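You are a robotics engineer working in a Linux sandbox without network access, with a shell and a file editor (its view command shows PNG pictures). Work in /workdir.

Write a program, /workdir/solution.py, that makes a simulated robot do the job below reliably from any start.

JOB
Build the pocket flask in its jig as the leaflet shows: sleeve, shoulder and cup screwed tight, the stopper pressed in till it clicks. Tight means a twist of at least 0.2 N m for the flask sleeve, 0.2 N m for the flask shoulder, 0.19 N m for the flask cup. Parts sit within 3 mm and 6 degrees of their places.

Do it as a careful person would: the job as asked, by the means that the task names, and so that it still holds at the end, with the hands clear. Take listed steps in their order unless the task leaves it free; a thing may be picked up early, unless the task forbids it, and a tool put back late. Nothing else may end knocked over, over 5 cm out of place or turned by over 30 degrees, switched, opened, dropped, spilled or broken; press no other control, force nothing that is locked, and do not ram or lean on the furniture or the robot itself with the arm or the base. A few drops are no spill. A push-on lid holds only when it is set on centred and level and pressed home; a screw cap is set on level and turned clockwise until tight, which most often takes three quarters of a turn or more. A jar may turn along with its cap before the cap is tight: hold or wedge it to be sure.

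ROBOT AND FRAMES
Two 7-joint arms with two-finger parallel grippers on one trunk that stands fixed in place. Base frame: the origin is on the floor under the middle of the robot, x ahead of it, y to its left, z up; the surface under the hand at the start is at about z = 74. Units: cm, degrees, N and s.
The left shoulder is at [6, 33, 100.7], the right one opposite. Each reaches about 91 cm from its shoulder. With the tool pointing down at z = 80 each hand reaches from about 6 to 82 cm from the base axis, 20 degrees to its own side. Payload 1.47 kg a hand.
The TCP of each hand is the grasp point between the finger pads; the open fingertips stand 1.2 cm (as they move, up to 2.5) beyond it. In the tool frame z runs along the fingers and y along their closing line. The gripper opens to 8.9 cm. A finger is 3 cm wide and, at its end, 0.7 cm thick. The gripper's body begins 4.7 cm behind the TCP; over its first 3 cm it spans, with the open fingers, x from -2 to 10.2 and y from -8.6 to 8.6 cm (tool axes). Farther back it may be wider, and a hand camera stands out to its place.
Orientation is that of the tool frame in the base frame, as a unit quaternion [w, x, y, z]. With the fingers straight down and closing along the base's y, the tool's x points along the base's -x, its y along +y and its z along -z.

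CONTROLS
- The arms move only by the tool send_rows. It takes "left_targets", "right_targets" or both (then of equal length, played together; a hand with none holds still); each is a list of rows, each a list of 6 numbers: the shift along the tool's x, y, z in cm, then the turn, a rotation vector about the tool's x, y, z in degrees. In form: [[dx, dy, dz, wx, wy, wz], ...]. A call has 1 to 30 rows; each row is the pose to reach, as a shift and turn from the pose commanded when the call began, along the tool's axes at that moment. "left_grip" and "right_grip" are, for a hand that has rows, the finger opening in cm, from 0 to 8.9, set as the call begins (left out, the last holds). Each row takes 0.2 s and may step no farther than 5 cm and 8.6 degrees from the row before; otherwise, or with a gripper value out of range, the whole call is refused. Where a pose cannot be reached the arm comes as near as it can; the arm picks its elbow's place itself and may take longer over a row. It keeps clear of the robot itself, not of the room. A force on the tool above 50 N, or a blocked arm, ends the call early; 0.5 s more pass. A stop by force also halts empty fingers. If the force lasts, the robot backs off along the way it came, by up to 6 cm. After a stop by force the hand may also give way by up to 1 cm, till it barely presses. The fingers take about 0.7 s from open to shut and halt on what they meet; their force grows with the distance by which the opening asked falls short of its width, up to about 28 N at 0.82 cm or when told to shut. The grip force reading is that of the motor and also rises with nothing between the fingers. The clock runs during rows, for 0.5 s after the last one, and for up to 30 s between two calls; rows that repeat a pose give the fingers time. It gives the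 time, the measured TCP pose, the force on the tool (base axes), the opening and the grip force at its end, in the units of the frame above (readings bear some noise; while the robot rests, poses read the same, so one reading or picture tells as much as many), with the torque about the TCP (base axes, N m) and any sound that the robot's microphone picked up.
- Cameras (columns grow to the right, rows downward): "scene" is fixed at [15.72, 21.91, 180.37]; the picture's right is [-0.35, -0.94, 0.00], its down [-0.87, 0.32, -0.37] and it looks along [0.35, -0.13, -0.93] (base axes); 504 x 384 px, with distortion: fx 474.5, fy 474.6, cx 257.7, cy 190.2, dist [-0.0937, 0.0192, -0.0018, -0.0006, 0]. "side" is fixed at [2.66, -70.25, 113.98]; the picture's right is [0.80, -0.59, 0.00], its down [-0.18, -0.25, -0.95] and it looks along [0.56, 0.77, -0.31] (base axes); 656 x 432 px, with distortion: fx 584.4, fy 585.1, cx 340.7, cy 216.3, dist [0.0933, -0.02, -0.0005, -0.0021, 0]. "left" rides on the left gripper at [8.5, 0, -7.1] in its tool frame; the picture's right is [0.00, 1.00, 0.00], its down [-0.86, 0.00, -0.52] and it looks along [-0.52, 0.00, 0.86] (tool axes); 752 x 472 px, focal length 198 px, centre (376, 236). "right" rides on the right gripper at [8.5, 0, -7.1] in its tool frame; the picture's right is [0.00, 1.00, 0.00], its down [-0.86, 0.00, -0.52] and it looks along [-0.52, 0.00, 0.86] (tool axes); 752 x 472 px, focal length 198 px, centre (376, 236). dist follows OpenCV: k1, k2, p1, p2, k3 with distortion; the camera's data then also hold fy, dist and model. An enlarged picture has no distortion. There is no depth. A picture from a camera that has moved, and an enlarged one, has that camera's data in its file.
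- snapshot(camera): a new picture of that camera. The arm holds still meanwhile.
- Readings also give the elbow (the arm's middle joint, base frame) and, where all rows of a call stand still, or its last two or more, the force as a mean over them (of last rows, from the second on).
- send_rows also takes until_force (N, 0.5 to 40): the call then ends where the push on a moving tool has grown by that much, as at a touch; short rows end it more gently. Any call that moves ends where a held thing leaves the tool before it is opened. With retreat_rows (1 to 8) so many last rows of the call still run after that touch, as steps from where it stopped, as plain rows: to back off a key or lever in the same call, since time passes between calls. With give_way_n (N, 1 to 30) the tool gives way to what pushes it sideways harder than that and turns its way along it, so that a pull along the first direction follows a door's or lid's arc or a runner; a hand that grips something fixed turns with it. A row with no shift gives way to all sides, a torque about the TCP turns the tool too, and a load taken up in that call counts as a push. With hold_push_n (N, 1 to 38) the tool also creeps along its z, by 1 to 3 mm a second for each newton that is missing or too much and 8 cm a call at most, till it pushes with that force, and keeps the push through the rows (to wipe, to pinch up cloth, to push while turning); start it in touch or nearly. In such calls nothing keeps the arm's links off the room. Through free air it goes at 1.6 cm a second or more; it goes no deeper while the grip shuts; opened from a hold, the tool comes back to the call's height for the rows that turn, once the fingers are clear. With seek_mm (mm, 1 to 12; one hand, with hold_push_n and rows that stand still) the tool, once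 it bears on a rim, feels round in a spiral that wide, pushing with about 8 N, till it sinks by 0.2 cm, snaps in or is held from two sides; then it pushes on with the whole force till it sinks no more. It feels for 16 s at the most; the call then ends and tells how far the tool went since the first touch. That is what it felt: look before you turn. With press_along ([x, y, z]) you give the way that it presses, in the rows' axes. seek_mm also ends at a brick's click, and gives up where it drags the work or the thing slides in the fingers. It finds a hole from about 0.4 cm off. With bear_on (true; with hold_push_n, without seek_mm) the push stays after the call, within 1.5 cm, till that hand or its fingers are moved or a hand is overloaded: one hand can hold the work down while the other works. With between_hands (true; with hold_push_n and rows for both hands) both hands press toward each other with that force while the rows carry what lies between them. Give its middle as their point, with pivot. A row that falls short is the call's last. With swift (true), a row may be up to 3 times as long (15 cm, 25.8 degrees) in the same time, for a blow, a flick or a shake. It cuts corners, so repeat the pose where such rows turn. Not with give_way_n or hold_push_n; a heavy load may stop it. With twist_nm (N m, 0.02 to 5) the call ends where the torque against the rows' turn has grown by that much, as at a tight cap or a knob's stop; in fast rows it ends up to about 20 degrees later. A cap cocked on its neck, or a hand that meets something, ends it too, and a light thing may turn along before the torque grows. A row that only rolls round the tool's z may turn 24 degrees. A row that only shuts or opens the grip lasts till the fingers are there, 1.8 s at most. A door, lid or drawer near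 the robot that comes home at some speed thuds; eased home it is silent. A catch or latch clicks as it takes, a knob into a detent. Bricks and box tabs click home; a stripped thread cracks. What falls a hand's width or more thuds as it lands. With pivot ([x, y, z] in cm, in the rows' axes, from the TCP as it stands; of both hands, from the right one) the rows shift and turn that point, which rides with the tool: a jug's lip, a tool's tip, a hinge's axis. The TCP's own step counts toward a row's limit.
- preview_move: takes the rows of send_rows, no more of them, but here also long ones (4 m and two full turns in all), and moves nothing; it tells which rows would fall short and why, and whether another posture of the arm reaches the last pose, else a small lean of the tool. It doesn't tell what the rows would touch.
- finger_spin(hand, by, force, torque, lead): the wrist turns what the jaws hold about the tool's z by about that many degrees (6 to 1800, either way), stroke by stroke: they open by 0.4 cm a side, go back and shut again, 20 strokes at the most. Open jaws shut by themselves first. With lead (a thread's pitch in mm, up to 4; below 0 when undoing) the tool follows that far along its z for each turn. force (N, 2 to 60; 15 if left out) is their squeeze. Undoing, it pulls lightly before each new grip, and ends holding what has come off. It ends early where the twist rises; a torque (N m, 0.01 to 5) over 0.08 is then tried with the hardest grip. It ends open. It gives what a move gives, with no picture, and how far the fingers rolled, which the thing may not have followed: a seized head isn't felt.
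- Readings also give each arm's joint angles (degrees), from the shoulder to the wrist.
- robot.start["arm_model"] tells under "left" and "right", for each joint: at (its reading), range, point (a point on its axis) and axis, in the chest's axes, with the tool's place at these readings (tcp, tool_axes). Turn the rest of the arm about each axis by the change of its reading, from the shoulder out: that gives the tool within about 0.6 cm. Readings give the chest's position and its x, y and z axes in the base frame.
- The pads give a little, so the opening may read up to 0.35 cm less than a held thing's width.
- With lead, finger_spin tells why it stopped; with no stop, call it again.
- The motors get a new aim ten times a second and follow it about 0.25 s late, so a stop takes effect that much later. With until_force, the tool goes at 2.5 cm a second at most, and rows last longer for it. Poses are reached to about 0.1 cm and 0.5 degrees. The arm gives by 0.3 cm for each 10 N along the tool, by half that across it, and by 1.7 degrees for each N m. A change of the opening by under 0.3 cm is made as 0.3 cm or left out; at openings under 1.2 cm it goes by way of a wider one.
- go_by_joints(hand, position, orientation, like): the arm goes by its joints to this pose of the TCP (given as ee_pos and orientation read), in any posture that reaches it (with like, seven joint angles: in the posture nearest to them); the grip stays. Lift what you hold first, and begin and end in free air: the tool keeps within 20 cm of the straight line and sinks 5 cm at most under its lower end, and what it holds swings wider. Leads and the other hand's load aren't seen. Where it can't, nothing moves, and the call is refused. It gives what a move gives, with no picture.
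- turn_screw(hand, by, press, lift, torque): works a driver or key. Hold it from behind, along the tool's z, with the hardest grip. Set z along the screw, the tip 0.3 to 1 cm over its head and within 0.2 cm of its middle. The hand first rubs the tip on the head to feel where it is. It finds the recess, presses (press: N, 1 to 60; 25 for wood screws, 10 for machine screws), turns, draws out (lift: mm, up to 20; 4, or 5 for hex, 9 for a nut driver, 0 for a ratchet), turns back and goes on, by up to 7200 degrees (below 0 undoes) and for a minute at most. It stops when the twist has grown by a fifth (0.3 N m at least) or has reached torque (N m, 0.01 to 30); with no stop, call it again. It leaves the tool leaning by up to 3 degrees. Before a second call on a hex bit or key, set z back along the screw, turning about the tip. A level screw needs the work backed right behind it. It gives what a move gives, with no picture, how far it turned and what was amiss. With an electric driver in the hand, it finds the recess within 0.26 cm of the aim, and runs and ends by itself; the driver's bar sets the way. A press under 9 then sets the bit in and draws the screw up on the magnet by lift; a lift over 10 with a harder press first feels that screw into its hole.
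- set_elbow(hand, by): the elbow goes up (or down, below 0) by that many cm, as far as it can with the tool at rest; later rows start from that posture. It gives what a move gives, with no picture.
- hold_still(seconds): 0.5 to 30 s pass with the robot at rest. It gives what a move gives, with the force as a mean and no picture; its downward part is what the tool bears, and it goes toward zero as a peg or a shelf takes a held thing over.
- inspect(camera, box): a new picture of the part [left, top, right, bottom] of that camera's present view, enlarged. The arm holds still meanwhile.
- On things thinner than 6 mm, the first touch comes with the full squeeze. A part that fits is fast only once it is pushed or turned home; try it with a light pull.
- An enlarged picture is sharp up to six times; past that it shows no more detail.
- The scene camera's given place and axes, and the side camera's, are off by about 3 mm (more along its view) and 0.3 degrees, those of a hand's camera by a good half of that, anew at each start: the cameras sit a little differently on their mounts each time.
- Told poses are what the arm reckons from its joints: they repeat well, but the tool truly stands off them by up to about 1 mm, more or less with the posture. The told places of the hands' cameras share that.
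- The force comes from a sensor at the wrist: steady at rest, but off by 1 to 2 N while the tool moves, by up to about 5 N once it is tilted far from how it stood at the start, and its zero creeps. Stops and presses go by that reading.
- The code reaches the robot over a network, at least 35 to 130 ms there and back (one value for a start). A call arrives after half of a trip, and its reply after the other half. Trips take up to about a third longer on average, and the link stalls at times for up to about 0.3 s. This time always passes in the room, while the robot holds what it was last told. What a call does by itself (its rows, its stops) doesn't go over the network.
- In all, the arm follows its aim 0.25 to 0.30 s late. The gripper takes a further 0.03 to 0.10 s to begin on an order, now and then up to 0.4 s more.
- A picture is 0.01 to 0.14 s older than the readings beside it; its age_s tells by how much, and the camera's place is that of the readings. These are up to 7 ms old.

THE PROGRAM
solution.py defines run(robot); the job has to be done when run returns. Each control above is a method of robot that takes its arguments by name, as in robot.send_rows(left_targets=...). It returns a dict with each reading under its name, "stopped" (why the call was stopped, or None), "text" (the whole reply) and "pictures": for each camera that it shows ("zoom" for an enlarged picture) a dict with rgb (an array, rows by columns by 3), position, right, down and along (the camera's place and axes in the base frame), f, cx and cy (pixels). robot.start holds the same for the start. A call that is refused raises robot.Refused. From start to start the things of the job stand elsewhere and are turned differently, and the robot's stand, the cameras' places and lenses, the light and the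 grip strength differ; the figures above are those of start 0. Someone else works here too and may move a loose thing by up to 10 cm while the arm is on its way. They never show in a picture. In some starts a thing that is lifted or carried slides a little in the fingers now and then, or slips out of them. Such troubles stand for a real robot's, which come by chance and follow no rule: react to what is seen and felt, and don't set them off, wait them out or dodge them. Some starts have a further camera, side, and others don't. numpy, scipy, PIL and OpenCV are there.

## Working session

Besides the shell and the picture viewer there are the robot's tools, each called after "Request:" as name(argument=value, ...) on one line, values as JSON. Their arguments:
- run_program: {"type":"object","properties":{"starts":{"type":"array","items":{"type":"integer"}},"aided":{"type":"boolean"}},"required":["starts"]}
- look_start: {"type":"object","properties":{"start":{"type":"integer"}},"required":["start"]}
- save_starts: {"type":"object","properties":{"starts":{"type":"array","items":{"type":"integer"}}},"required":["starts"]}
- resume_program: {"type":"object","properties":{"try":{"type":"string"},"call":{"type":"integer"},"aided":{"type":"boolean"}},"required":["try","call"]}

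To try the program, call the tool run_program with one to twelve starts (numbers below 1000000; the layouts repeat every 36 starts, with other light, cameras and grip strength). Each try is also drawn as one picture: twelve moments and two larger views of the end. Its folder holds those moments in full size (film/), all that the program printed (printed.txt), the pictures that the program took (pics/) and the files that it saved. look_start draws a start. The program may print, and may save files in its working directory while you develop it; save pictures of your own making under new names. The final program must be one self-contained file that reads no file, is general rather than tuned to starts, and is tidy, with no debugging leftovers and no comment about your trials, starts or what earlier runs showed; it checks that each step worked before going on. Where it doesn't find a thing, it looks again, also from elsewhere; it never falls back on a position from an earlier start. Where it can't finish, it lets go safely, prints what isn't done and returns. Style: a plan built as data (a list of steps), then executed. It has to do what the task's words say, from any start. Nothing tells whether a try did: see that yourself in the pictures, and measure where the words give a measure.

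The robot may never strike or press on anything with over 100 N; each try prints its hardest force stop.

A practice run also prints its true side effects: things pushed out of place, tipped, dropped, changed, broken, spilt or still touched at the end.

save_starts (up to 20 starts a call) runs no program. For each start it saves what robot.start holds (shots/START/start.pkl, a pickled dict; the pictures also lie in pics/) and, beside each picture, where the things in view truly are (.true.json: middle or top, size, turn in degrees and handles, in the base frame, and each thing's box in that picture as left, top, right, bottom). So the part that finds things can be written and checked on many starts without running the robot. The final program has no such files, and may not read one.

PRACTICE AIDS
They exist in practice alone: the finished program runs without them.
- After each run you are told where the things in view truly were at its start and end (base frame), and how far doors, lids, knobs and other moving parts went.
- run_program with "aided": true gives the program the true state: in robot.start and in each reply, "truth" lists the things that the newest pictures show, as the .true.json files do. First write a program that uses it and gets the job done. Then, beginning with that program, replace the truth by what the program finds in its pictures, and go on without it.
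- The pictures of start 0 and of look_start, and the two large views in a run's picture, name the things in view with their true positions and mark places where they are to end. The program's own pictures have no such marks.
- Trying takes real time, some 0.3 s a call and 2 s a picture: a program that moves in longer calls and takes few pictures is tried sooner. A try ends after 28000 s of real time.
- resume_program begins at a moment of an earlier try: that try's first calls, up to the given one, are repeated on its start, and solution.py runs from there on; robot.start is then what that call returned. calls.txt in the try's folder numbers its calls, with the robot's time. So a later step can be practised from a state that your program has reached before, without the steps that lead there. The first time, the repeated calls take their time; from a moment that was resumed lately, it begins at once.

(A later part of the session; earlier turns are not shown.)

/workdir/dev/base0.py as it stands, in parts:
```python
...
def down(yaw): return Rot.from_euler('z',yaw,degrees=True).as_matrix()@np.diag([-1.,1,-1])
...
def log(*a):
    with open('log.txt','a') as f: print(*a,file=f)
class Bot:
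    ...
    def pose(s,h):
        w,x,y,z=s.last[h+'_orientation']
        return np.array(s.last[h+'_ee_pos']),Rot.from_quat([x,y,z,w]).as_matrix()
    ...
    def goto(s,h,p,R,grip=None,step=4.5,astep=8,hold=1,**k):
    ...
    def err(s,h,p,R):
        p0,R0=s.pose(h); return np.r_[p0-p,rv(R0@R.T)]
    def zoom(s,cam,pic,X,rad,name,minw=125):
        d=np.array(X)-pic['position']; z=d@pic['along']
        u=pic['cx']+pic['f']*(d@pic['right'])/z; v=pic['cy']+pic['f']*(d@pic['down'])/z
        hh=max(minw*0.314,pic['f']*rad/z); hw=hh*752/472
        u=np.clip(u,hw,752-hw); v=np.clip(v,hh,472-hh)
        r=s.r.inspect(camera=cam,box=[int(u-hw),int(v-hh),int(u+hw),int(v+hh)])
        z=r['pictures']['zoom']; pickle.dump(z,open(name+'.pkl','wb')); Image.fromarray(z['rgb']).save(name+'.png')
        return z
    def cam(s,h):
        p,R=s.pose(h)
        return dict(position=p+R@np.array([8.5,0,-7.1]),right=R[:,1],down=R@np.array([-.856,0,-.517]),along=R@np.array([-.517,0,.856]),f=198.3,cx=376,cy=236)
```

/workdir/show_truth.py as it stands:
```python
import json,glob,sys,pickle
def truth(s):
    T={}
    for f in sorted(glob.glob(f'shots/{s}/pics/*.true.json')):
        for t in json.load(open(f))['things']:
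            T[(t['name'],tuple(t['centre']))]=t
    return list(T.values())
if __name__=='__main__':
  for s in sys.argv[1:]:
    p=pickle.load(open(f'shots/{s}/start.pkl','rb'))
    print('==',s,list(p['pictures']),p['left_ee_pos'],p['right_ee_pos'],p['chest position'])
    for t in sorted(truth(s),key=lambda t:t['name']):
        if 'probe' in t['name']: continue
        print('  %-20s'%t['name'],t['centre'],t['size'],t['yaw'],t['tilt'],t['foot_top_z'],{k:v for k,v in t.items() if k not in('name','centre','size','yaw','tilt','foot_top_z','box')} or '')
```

Request:
run_program(starts=[5], aided=true)

```text
start 5: the program ran to its end; ended at 95 s after 86 calls; force stops 0; side effects: none; picture: runs/006_start5/film.png
truly, at the start (base frame, cm): flask foot middle [54.0, -9.8, 75.6], turned -118.0 degrees; foot spring middle [43.2, 0.8, 74.8], turned -127.0 degrees; liner cushion middle [68.8, 9.2, 75.1], turned -134.0 degrees; slim glass liner middle [66.0, -3.0, 80.2], turned 99.0 degrees; spacer ring middle [43.6, 25.5, 74.6], turned 97.0 degrees; neck seal middle [69.9, -18.4, 74.4], turned 30.0 degrees; carrying ring middle [62.5, -20.6, 76.3], turned -90.0 degrees; inner beaker middle [44.7, -30.6, 75.3], turned 13.0 degrees; flask sleeve middle [42.8, 13.5, 76.9], turned -46.0 degrees; flask shoulder middle [41.2, -11.4, 76.0], turned -97.0 degrees; flask stopper middle [55.6, 17.2, 75.3], turned 172.0 degrees; flask cup middle [65.1, -32.4, 76.0], turned -132.0 degrees; temperature probe middle [37.7, -46.4, 74.7], turned 0.0 degrees; temperature probe middle [45.7, -46.4, 74.7], turned 0.0 degrees; temperature probe middle [41.7, -47.6, 74.7], turned 0.0 degrees; temperature probe middle [49.7, -47.6, 74.7], turned 0.0 degrees
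truly, at the end (base frame, cm): flask foot middle [54.0, -9.8, 75.6], turned -118.0 degrees; foot spring middle [43.2, 0.8, 74.8], turned -127.0 degrees; liner cushion middle [68.8, 9.2, 75.1], turned -134.0 degrees; slim glass liner middle [66.0, -3.0, 80.2], turned 99.0 degrees; spacer ring middle [43.6, 25.5, 74.6], turned 97.0 degrees; neck seal middle [69.9, -18.4, 74.4], turned 30.0 degrees; carrying ring middle [62.5, -20.6, 76.3], turned -90.0 degrees; inner beaker middle [44.7, -30.6, 75.3], turned 13.0 degrees; flask sleeve middle [42.8, 13.5, 76.9], turned -46.0 degrees; flask shoulder middle [41.2, -11.4, 76.0], turned -97.0 degrees; flask stopper middle [55.6, 17.2, 75.3], turned 172.0 degrees; flask cup middle [65.1, -32.4, 76.0], turned -132.0 degrees; leaflet middle [85.0, 3.5, 87.3], turned -87.0 degrees; sealed retail pack middle [95.5, -26.0, 84.5], turned -88.0 degrees; test flask middle [64.5, -50.0, 83.9], turned -90.0 degrees; temperature probe middle [53.7, -46.4, 74.7], turned 0.0 degrees
```

```bash
cd /workdir; cat > dev/mont.py <<'E'
import sys
from PIL import Image, ImageDraw
def mont(files,out='/workdir/m.png',cols=3,w=None,crop=None,gamma=1,label=True):
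    ims=[Image.open(f).convert('RGB') if isinstance(f,str) else Image.fromarray(f) for f in files]
    if crop: ims=[i.crop((int(i.width*crop),0,int(i.width*(1-crop)),i.height)) for i in ims]
    if w: ims=[i.resize((w,int(i.height*w/i.width)),Image.LANCZOS) for i in ims]
    if gamma!=1: ims=[i.point(lambda v:int(255*(v/255)**gamma)) for i in ims]
    W=max(i.width for i in ims);H=max(i.height for i in ims)
    M=Image.new('RGB',(W*cols,H*((len(ims)+cols-1)//cols)))
    for k,i in enumerate(ims):
        if label and isinstance(files[k],str): ImageDraw.Draw(i).text((3,3),files[k].split('/')[-1],fill=(255,255,0))
        M.paste(i,(W*(k%cols),H*(k//cols)))
    M.save(out)
E
cd dev; python3 -c "
from mont import *
d='/workdir/runs/006_start5/'
mont([d+f'{n}_{k}.png' for k in range(3) for n in ('foot','spring','cushion','shoulder')],cols=4,crop=0.17,gamma=0.7)
mont([d+f'{n}_{k}.png' for k in range(3) for n in ('liner','spacer','seal','stopper')],'/workdir/m2.png',cols=4,crop=0.17,gamma=0.8)
"
```

```text
(no output)
```

View /workdir/m.png

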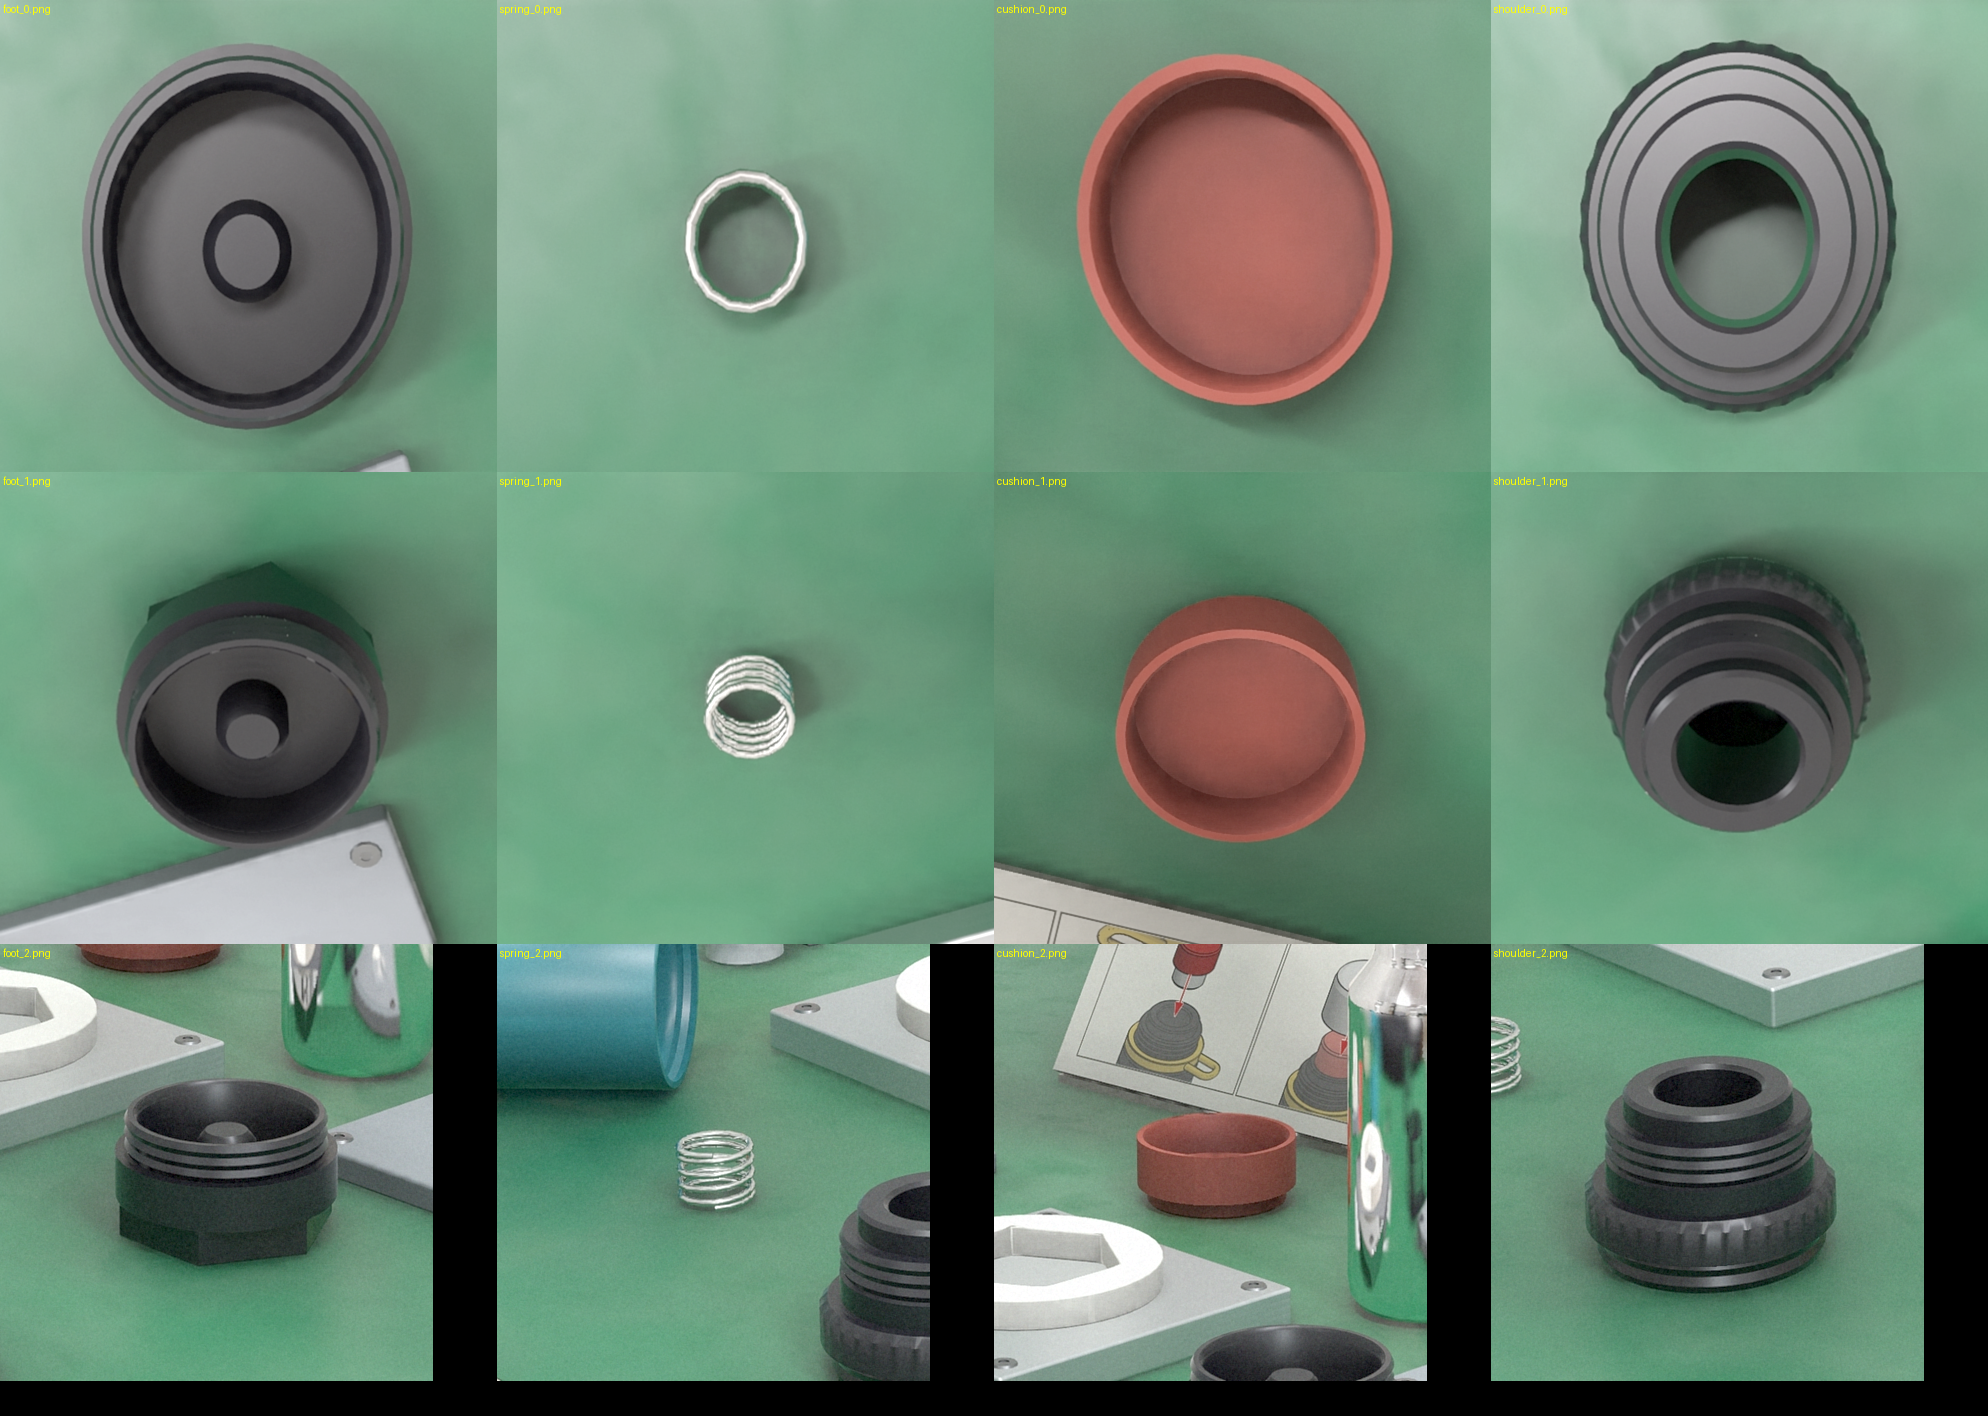

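View /workdir/m2.png

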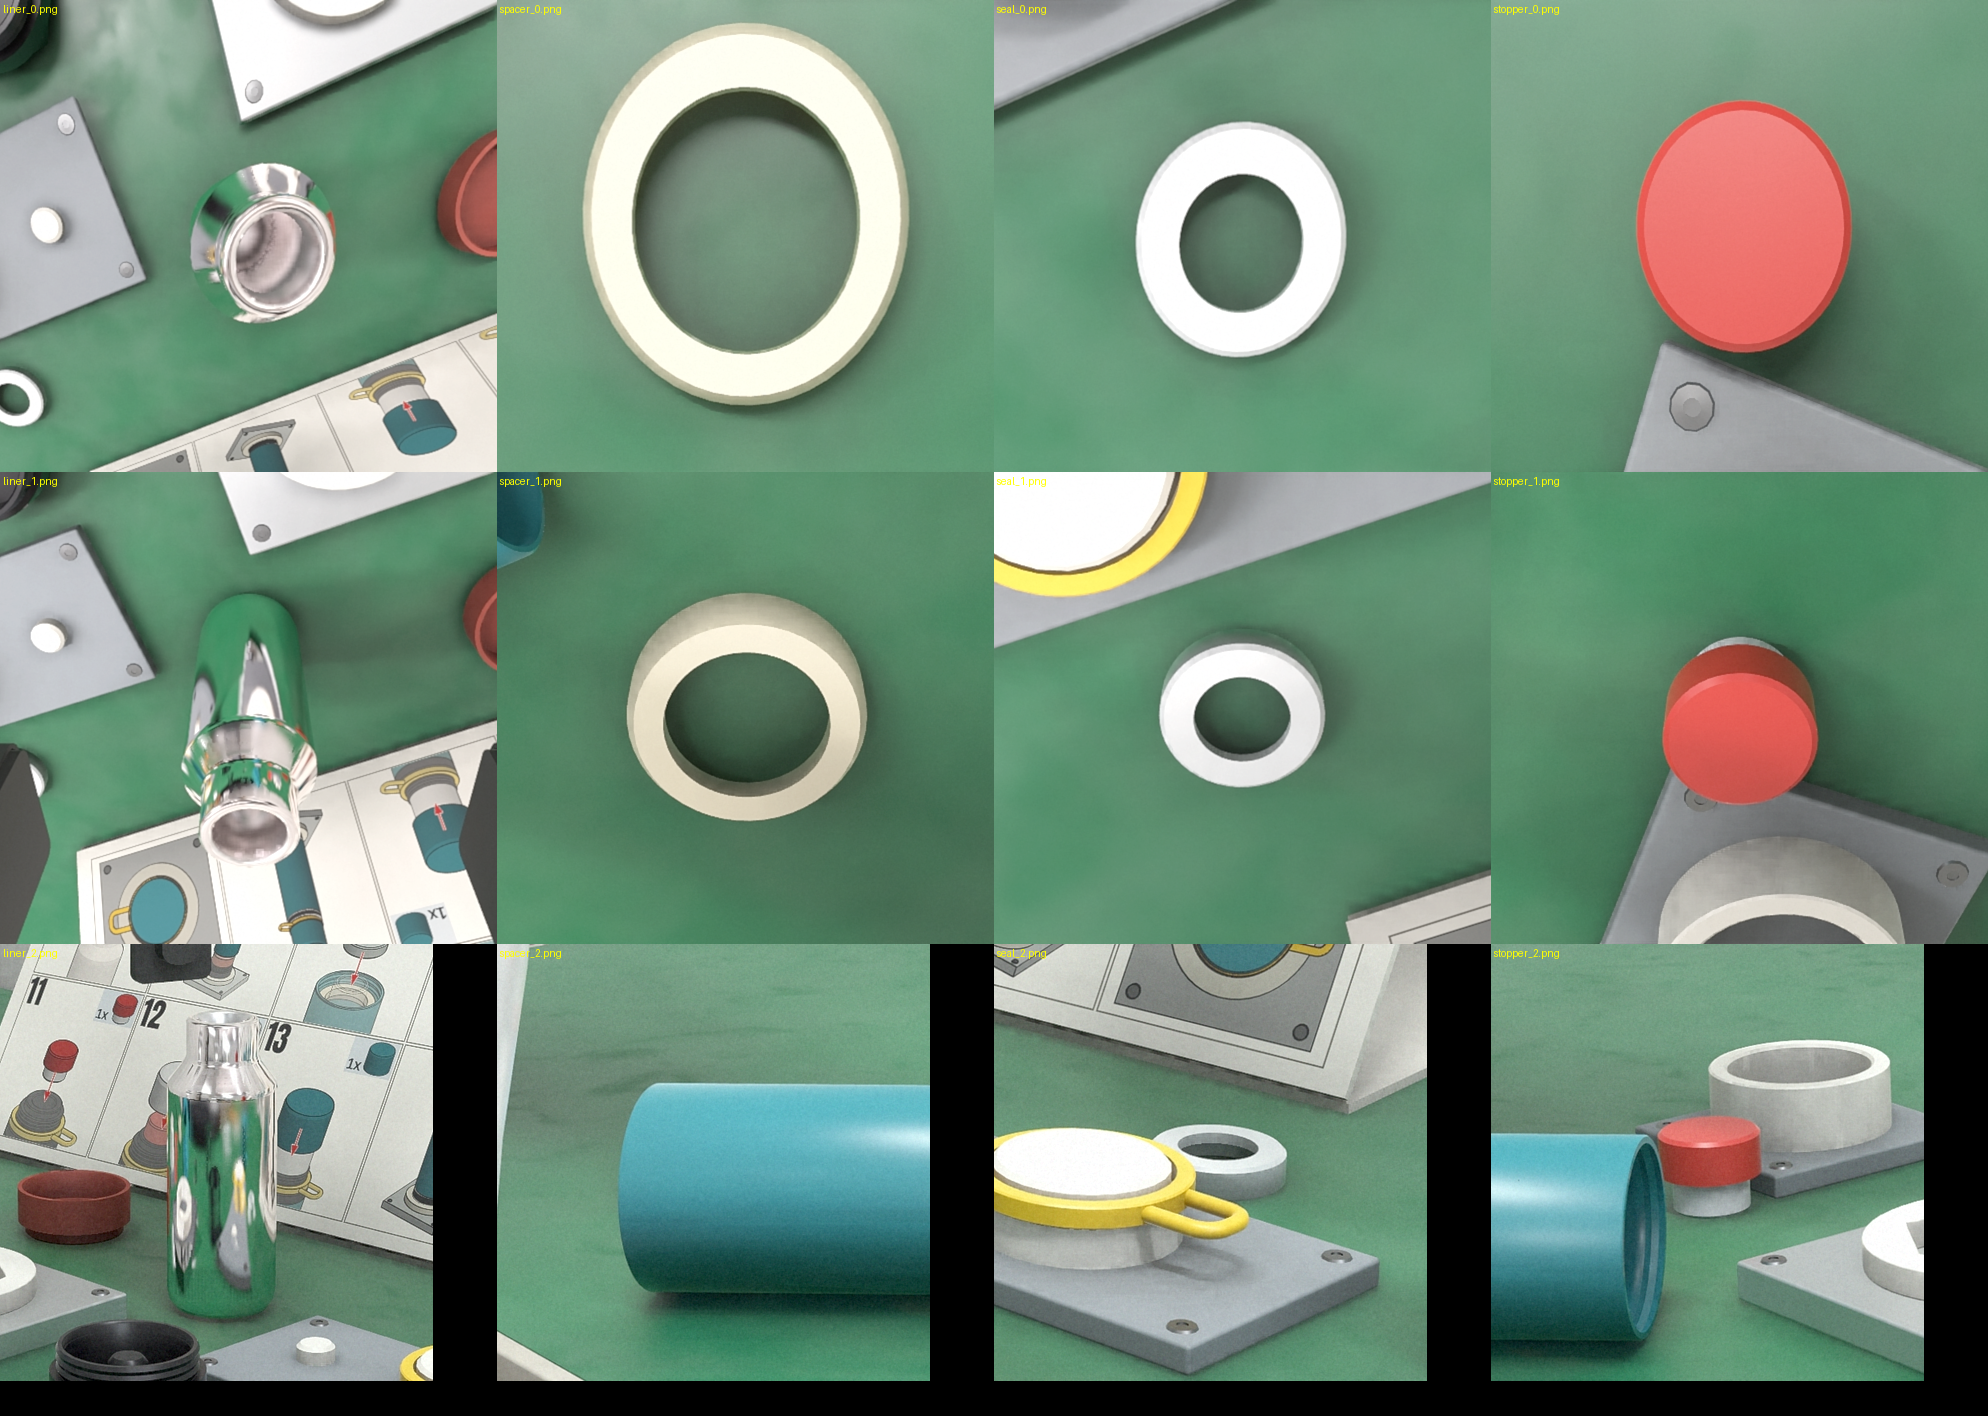

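```bash
cd /workdir/dev; python3 -c "
from mont import *
d='/workdir/runs/006_start5/'
mont([d+f'{n}_{k}.png' for k in range(3) for n in ('sleeve','carrying','jig','stand')],cols=4,crop=0.17,gamma=0.9)
mont([d+f'{n}_{k}.png' for n in ('beaker','cup') for k in range(3)],'/workdir/m2.png',cols=6,crop=0.17,w=300)
"
```

```text
(no output)
```

View /workdir/m.png

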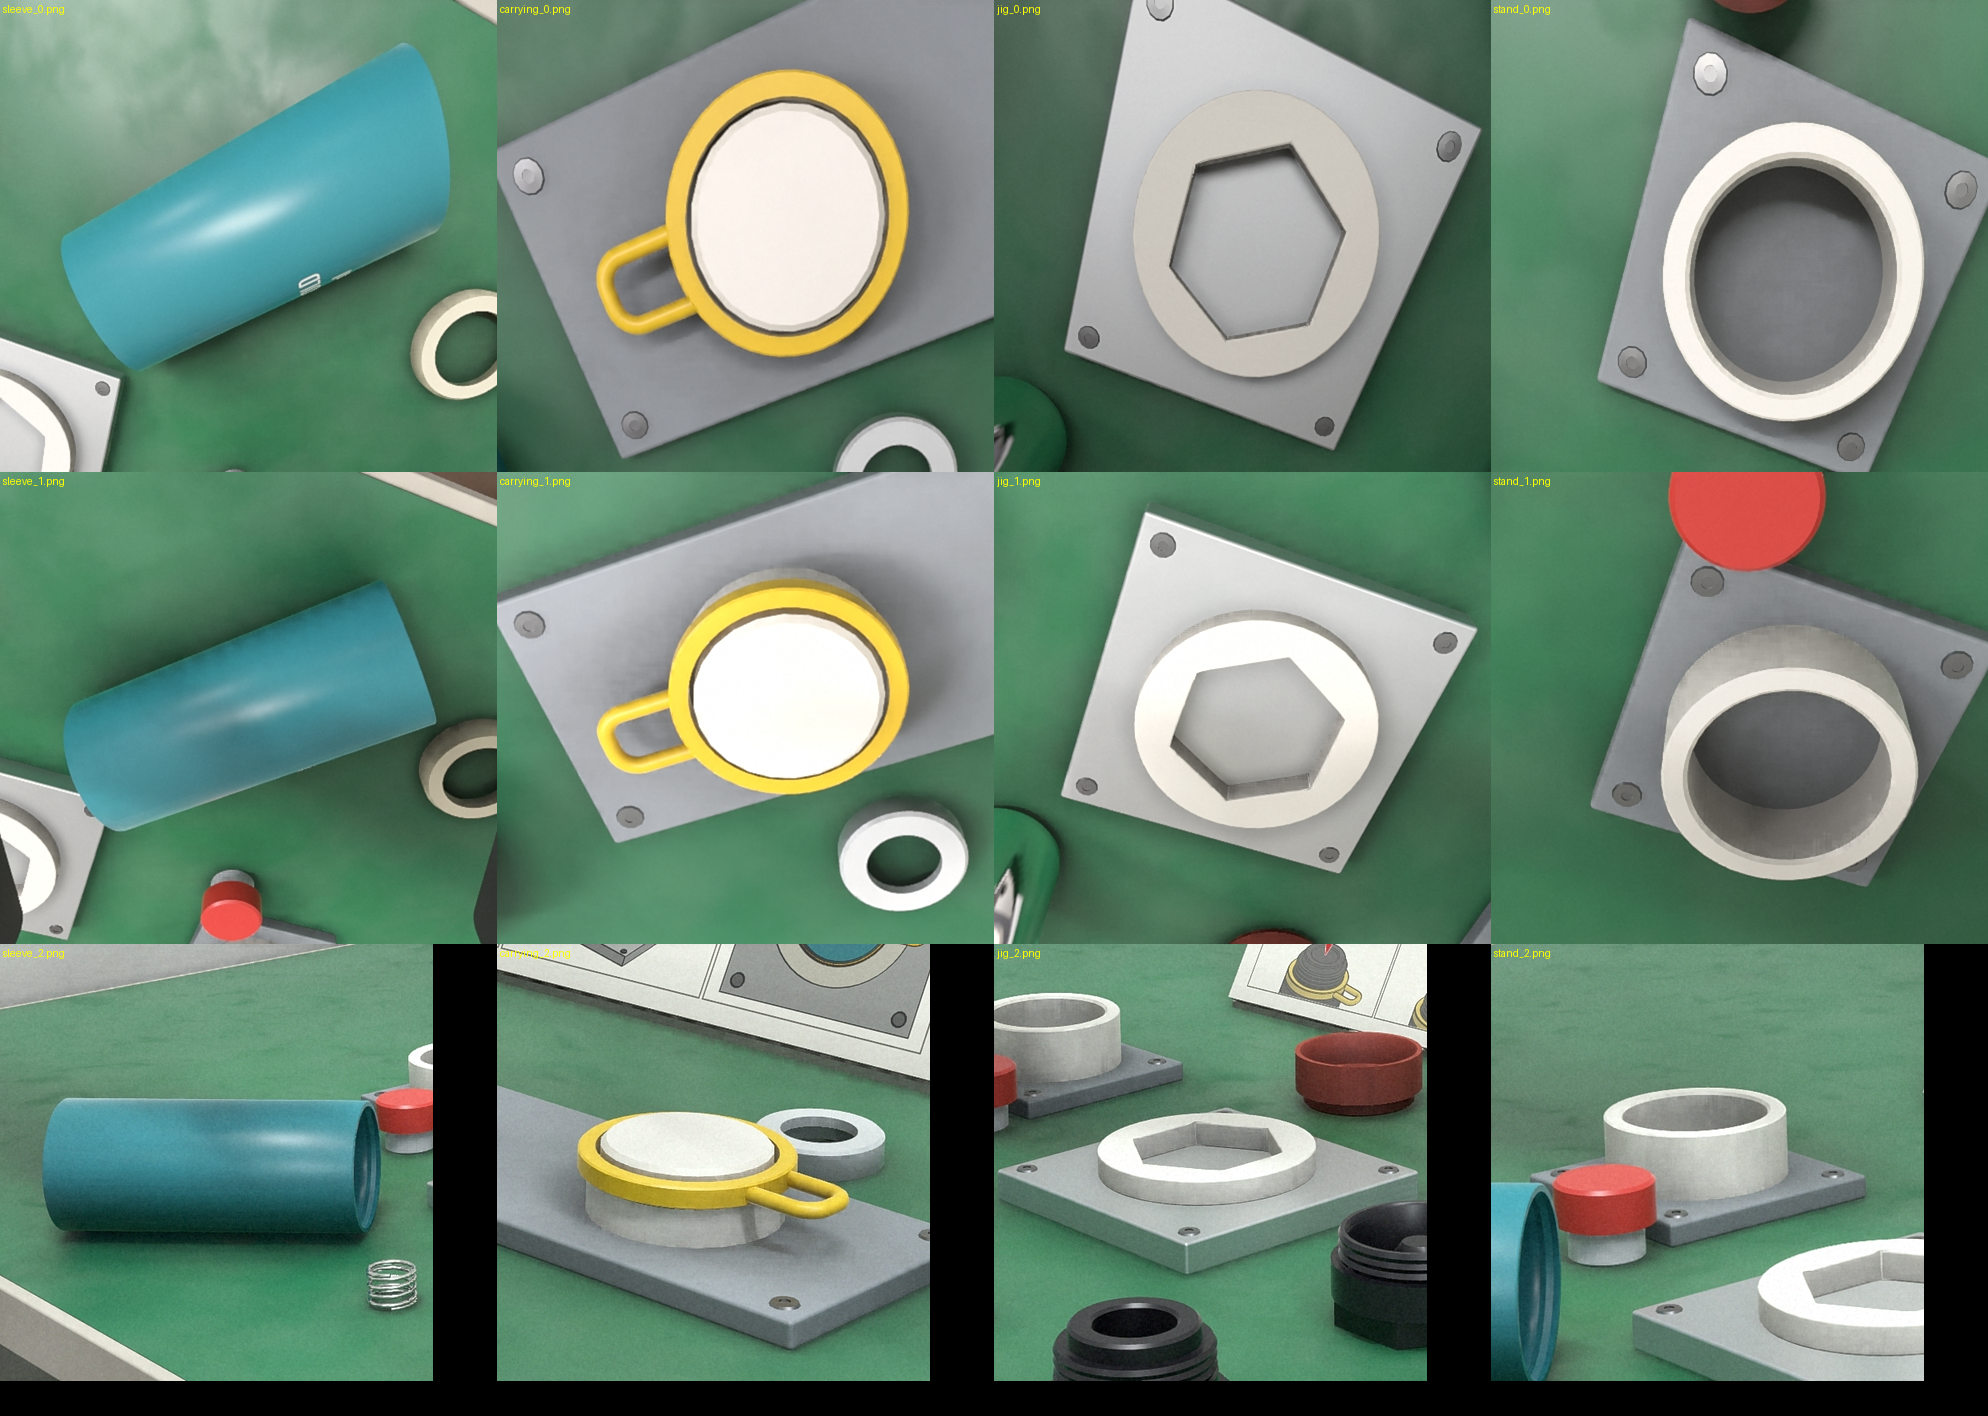

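View /workdir/m2.png

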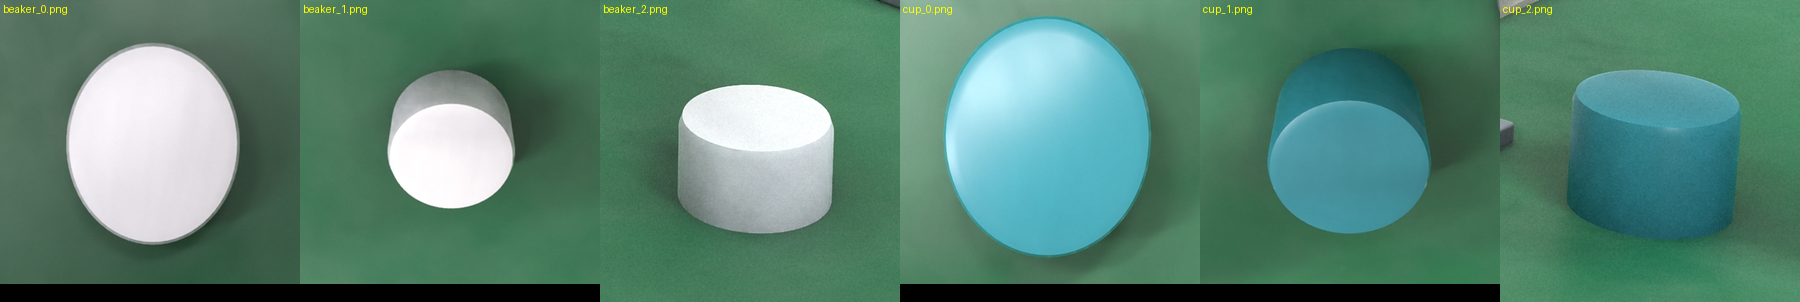

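```bash
cd /workdir/dev; cat > prof.py <<'E'
import numpy as np,pickle,cv2,sys
sys.path.insert(0,'/workdir'); 
import os; os.chdir('/workdir')
from show_truth import truth
from mont import mont
def proj(pic,X):
    d=X-pic['position']; z=d@pic['along']
    return np.stack([pic['cx']+pic['f']*(d@pic['right'])/z,pic['cy']+pic['f']*(d@pic['down'])/z],-1)
def vert(pic,c,rr=3.4,z0=-1.5,z1=5.5,s=70):
    d=np.array([c[0],c[1],0])-pic['position']; d[2]=0; d/=np.linalg.norm(d); e=np.array([d[1],-d[0],0])
    a,z=np.meshgrid(np.arange(-rr,rr,1/s),np.arange(z1,z0,-1/s))
    X=np.array([c[0],c[1],74.])+a[...,None]*e+z[...,None]*np.array([0,0,1.])
    uv=proj(pic,X).astype(np.float32)
    im=cv2.remap(pic['rgb'],uv[...,0],uv[...,1],cv2.INTER_CUBIC); im=(255*(im/255)**0.7).astype(np.uint8)
    ov=im.copy()
    for k in np.arange(np.ceil(z0),z1,0.5):
        y=int(round((z1-k)*s)); cv2.line(ov,(0,y),(im.shape[1],y),(255,255,0) if k%1==0 else (0,255,255),1); cv2.putText(im,'%.1f'%k,(2,y-2),0,0.4,(255,255,255))
    for k in np.arange(-3,3.1,0.5):
        x=int(round((k+rr)*s)); cv2.line(ov,(x,0),(x,im.shape[0]),(255,255,0) if k%1==0 else (0,255,255),1)
    return (im*0.7+ov*0.3).astype(np.uint8)
if __name__=='__main__':
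    T={t['name']:t for t in truth(5)}
    d='runs/006_start5/'; out=[]
    for n,k in [('foot','flask foot'),('shoulder','flask shoulder'),('cushion','liner cushion'),('stopper','flask stopper')]:
        out.append(vert(pickle.load(open(d+n+'_2.pkl','rb')),T[k]['centre']))
    out.append(vert(pickle.load(open(d+'liner_2.pkl','rb')),T['slim glass liner']['centre'],z0=7,z1=14))
    out.append(vert(pickle.load(open(d+'carrying_2.pkl','rb')),[62.5,-19.5]))
    mont(out,cols=3)
E
python3 prof.py
```

```text
(no output)
```

View /workdir/m.png

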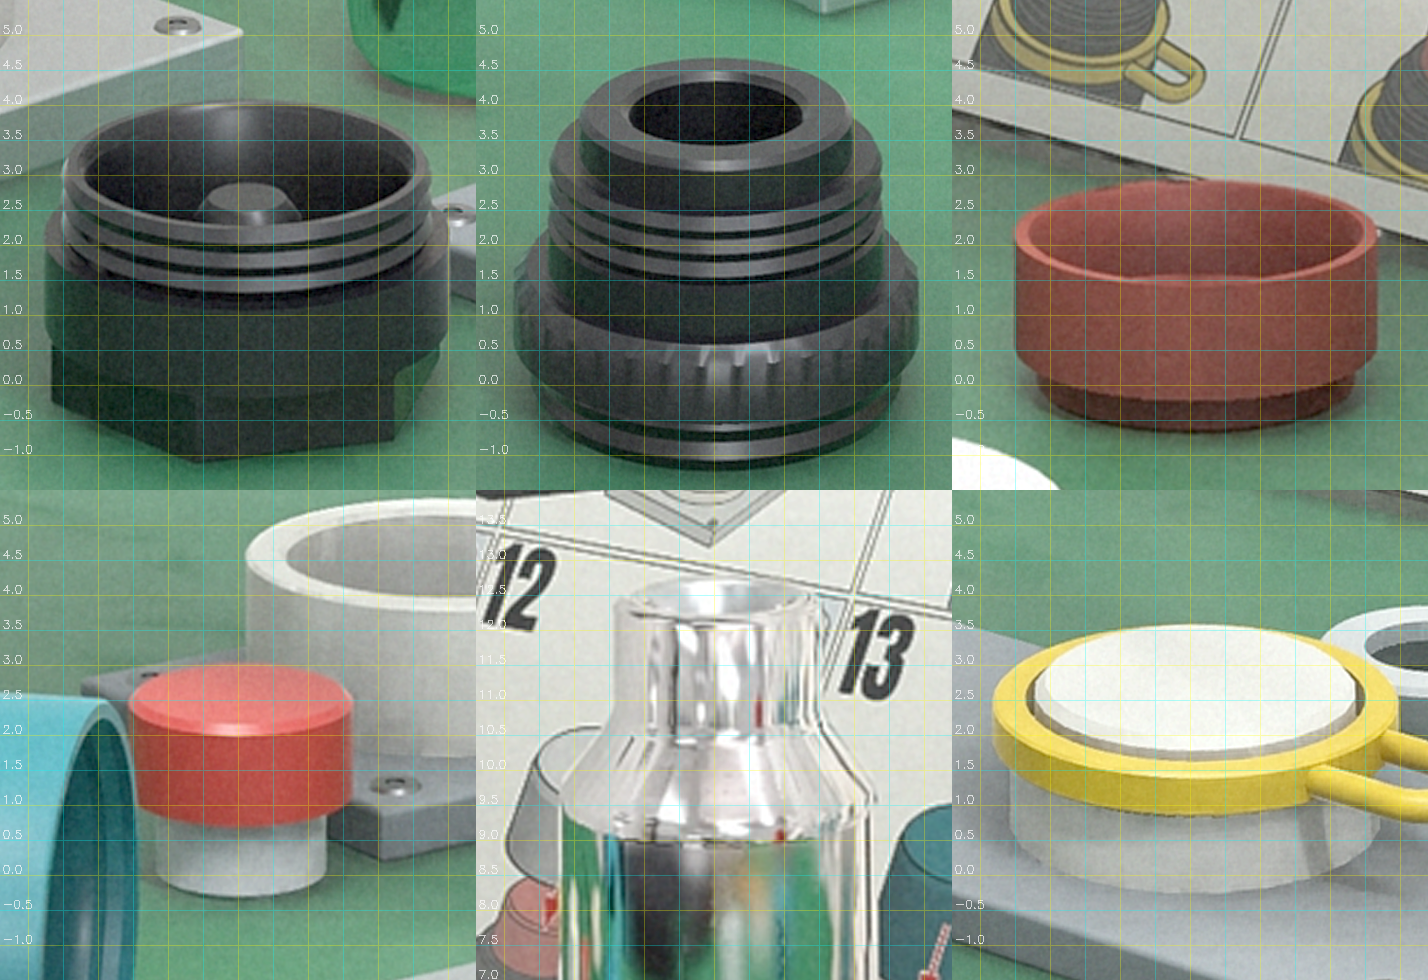

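```bash
cd /workdir; cat >> dev/base0.py <<'E'
SH={'left':np.array([6,33.]),'right':np.array([6,-33.])}
def turn_to(b,h,p,yaw):
    # unwrapped yaw path
    y0=b.__dict__.setdefault('yaw',{'left':0,'right':0})[h]; p0=b.pose(h)[0]
    n=int(np.ceil(abs(yaw-y0)/120))or 1
    for i in range(1,n+1):
        r=b.goto(h,p0+(np.array(p)-p0)*i/n,down(y0+(yaw-y0)*i/n))
    b.yaw[h]=yaw
    return r
E
cat dev/base0.py - > solution.py <<'E'
def run(robot):
    b=Bot(robot)
    J=np.array([56.3,8.5,76])
    for h,sg in(('left',1),('right',-1)):
        k=0
        for yaw in(20,110,200,290):
            for z,off in((91,0),(101,-8)):
                R=down(sg*yaw)
                p=J-R@np.array([8.5+off,0,0]); p[2]=z
                r=turn_to(b,h,p,sg*yaw)
                log(h,yaw,z,b.err(h,p,R),r[h+'_joint angles'],r['stopped'])
                zz=b.zoom(h,b.cam(h),J,5,f'jig_{h}_{k}'); pickle.dump(dict(zz,pose=b.pose(h)),open(f'jig_{h}_{k}.pkl','wb')); k+=1
        turn_to(b,h,[40,sg*33,100],sg*20)
    h='left'
    c=np.array([59.3,38.9,76.9]); a=np.radians(-173); d=np.array([np.cos(a),np.sin(a),0])
    turn_to(b,h,[59,39,100],180)
    turn_to(b,h,[59,39,90],187)
    turn_to(b,h,[c[0],c[1],76.9+1.2],187)
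    r=b.goto(h,[c[0],c[1],76.9+1.2],down(187),grip=5.3,hold=5); log(r['text'])
    b.goto(h,[50,30,100],down(187))
    b.zoom(h,b.cam(h),b.pose(h)[0],9,'held_sleeve')
    for k,yaw in enumerate((90,180,270)):
        turn_to(b,h,[50,12,92],yaw)
        turn_to(b,'right',[50,-14,92],-90+180*0-180)
        b.zoom('right',b.cam('right'),[50,7,91],5,f'end_{k}')
        z=robot.inspect(camera='side',box=[200,60,440,220])['pictures']['zoom']; Image.fromarray(z['rgb']).save(f'sside_{k}.png')
    log([t for t in b.last['truth'] if 'sleeve' in t['name']])
E
```

```text
(no output)
```

Request:
run_program(starts=[0], aided=true)

```text
start 0: the program ran to its end; ended at 97 s after 59 calls; force stops 0; side effects: flask sleeve is still touched; picture: runs/007_start0/film.png
truly, at the start (base frame, cm): flask foot middle [37.0, 34.3, 75.6], turned 117.0 degrees; foot spring middle [69.8, 6.1, 74.8], turned 68.0 degrees; liner cushion middle [42.9, 25.8, 75.1], turned 94.0 degrees; slim glass liner middle [39.7, -7.7, 80.2], turned 60.0 degrees; spacer ring middle [40.5, 46.5, 74.6], turned 94.0 degrees; neck seal middle [66.1, -26.5, 74.4], turned -11.0 degrees; carrying ring middle [62.5, -15.6, 76.3], turned -90.0 degrees; inner beaker middle [49.5, -23.4, 75.3], turned 82.0 degrees; flask sleeve middle [59.3, 38.9, 76.9], turned -173.0 degrees; flask shoulder middle [53.8, -2.3, 76.0], turned 3.0 degrees; flask stopper middle [41.8, -18.6, 75.3], turned -74.0 degrees; flask cup middle [52.4, -10.5, 76.0], turned -106.0 degrees; temperature probe middle [45.7, -41.4, 74.7], turned 0.0 degrees; temperature probe middle [37.7, -41.4, 74.7], turned 0.0 degrees; temperature probe middle [41.7, -42.6, 74.7], turned 0.0 degrees; temperature probe middle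 [49.7, -42.6, 74.7], turned 0.0 degrees
truly, at the end (base frame, cm): flask foot middle [37.0, 34.3, 75.6], turned 117.0 degrees; foot spring middle [69.8, 6.1, 74.8], turned 68.0 degrees; liner cushion middle [42.9, 25.8, 75.1], turned 94.0 degrees; slim glass liner middle [39.7, -7.7, 80.2], turned 60.0 degrees; spacer ring middle [40.5, 46.5, 74.6], turned 94.0 degrees; neck seal middle [66.1, -26.5, 74.4], turned -11.0 degrees; carrying ring middle [62.5, -15.6, 76.3], turned -90.0 degrees; inner beaker middle [49.5, -23.4, 75.3], turned 82.0 degrees; flask sleeve middle [50.1, 11.9, 90.8], turned 46.0 degrees; flask shoulder middle [53.8, -2.3, 76.0], turned 3.0 degrees; flask stopper middle [41.8, -18.6, 75.3], turned -74.0 degrees; flask cup middle [52.4, -10.5, 76.0], turned -106.0 degrees; temperature probe middle [53.7, -41.4, 74.7], turned 0.0 degrees; temperature probe middle [45.7, -41.4, 74.7], turned 0.0 degrees; temperature probe middle [49.7, -42.6, 74.7], turned 0.0 degrees; test flask middle [64.5, -45.0, 83.9], turned -90.0 degrees
```

```bash
cd /workdir/dev; grep -v -E "^(right|chest)" ../runs/007_start0/log.txt | cut -c1-250; python3 -c "
from mont import *
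d='/workdir/runs/007_start0/'
mont([d+f'end_{k}.png' for k in range(3)]+[d+f'sside_{k}.png' for k in range(3)]+[d+'held_sleeve.png'],cols=3,w=560,gamma=0.8)
"
```

```text
left 20 91 [ 0.023 -0.037  0.06   0.246 -0.073 -0.303] [31.9, 33.4, -15.6, 81.4, 9.1, 66.5, -145.2] None
left 20 101 [-0.05  -0.001 -0.01  -0.358  0.053  0.036] [37.5, 17.3, -14.4, 88.3, 4.8, 74.8, -137.4] None
left 110 91 [-0.013  0.073  0.02   0.038  0.253  0.11 ] [44.5, 10.7, -26.7, 114.8, 5.8, 56.0, -54.9] None
left 110 101 [ 0.001 -0.08   0.01  -0.066 -0.094  0.204] [48.1, 17.0, -26.6, 90.2, 7.8, 74.5, -49.3] None
left 200 91 [-0.003  0.067  0.02   0.133 -0.093 -0.077] [61.6, 11.3, -30.3, 114.6, 6.7, 55.8, 47.9] None
left 200 101 [-0.02   0.011 -0.13   0.133 -0.093 -0.19 ] [55.9, 18.4, -35.2, 90.2, 10.7, 74.9, 39.0] None
left 290 91 [ 0.043 -0.003  0.02  -0.066 -0.094  0.363] [61.5, 40.3, -43.4, 80.0, 28.2, 70.5, 126.0] None
left 290 101 [-0.001  0.06   0.01  -0.16  -0.028 -0.05 ] [65.8, 23.8, -49.7, 87.7, 18.5, 77.1, 124.2] None
time_s: 71.3
left_ee_pos: [59.36, 38.9, 78.16]
left_orientation: [0.0, 0.998, 0.063, -0.001]
left_force: [-0.8, 0.3, 2.3]
left_mean force: [-0.58, 0.37, 1.93]
left_torque: [-0.04, -0.2, 0.01]
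left_gripper_width: 5.88
left_grip_force: 16.7
left_joint angles: [131.4, -38.5, -133.3, 110.5, -37.7, 47.7, 25.8]
left_elbow: [22.79, 46.31, 121.4]
left joints allow a turn about the tool's z of: [210.0, -170.0]
[{'name': 'flask sleeve', 'centre': [50.1, 11.9, 90.8], 'size': [5.9, 5.9, 13.4], 'yaw': 46.0, 'tilt': 89, 'foot_top_z': [87.7, 93.8]}]
```

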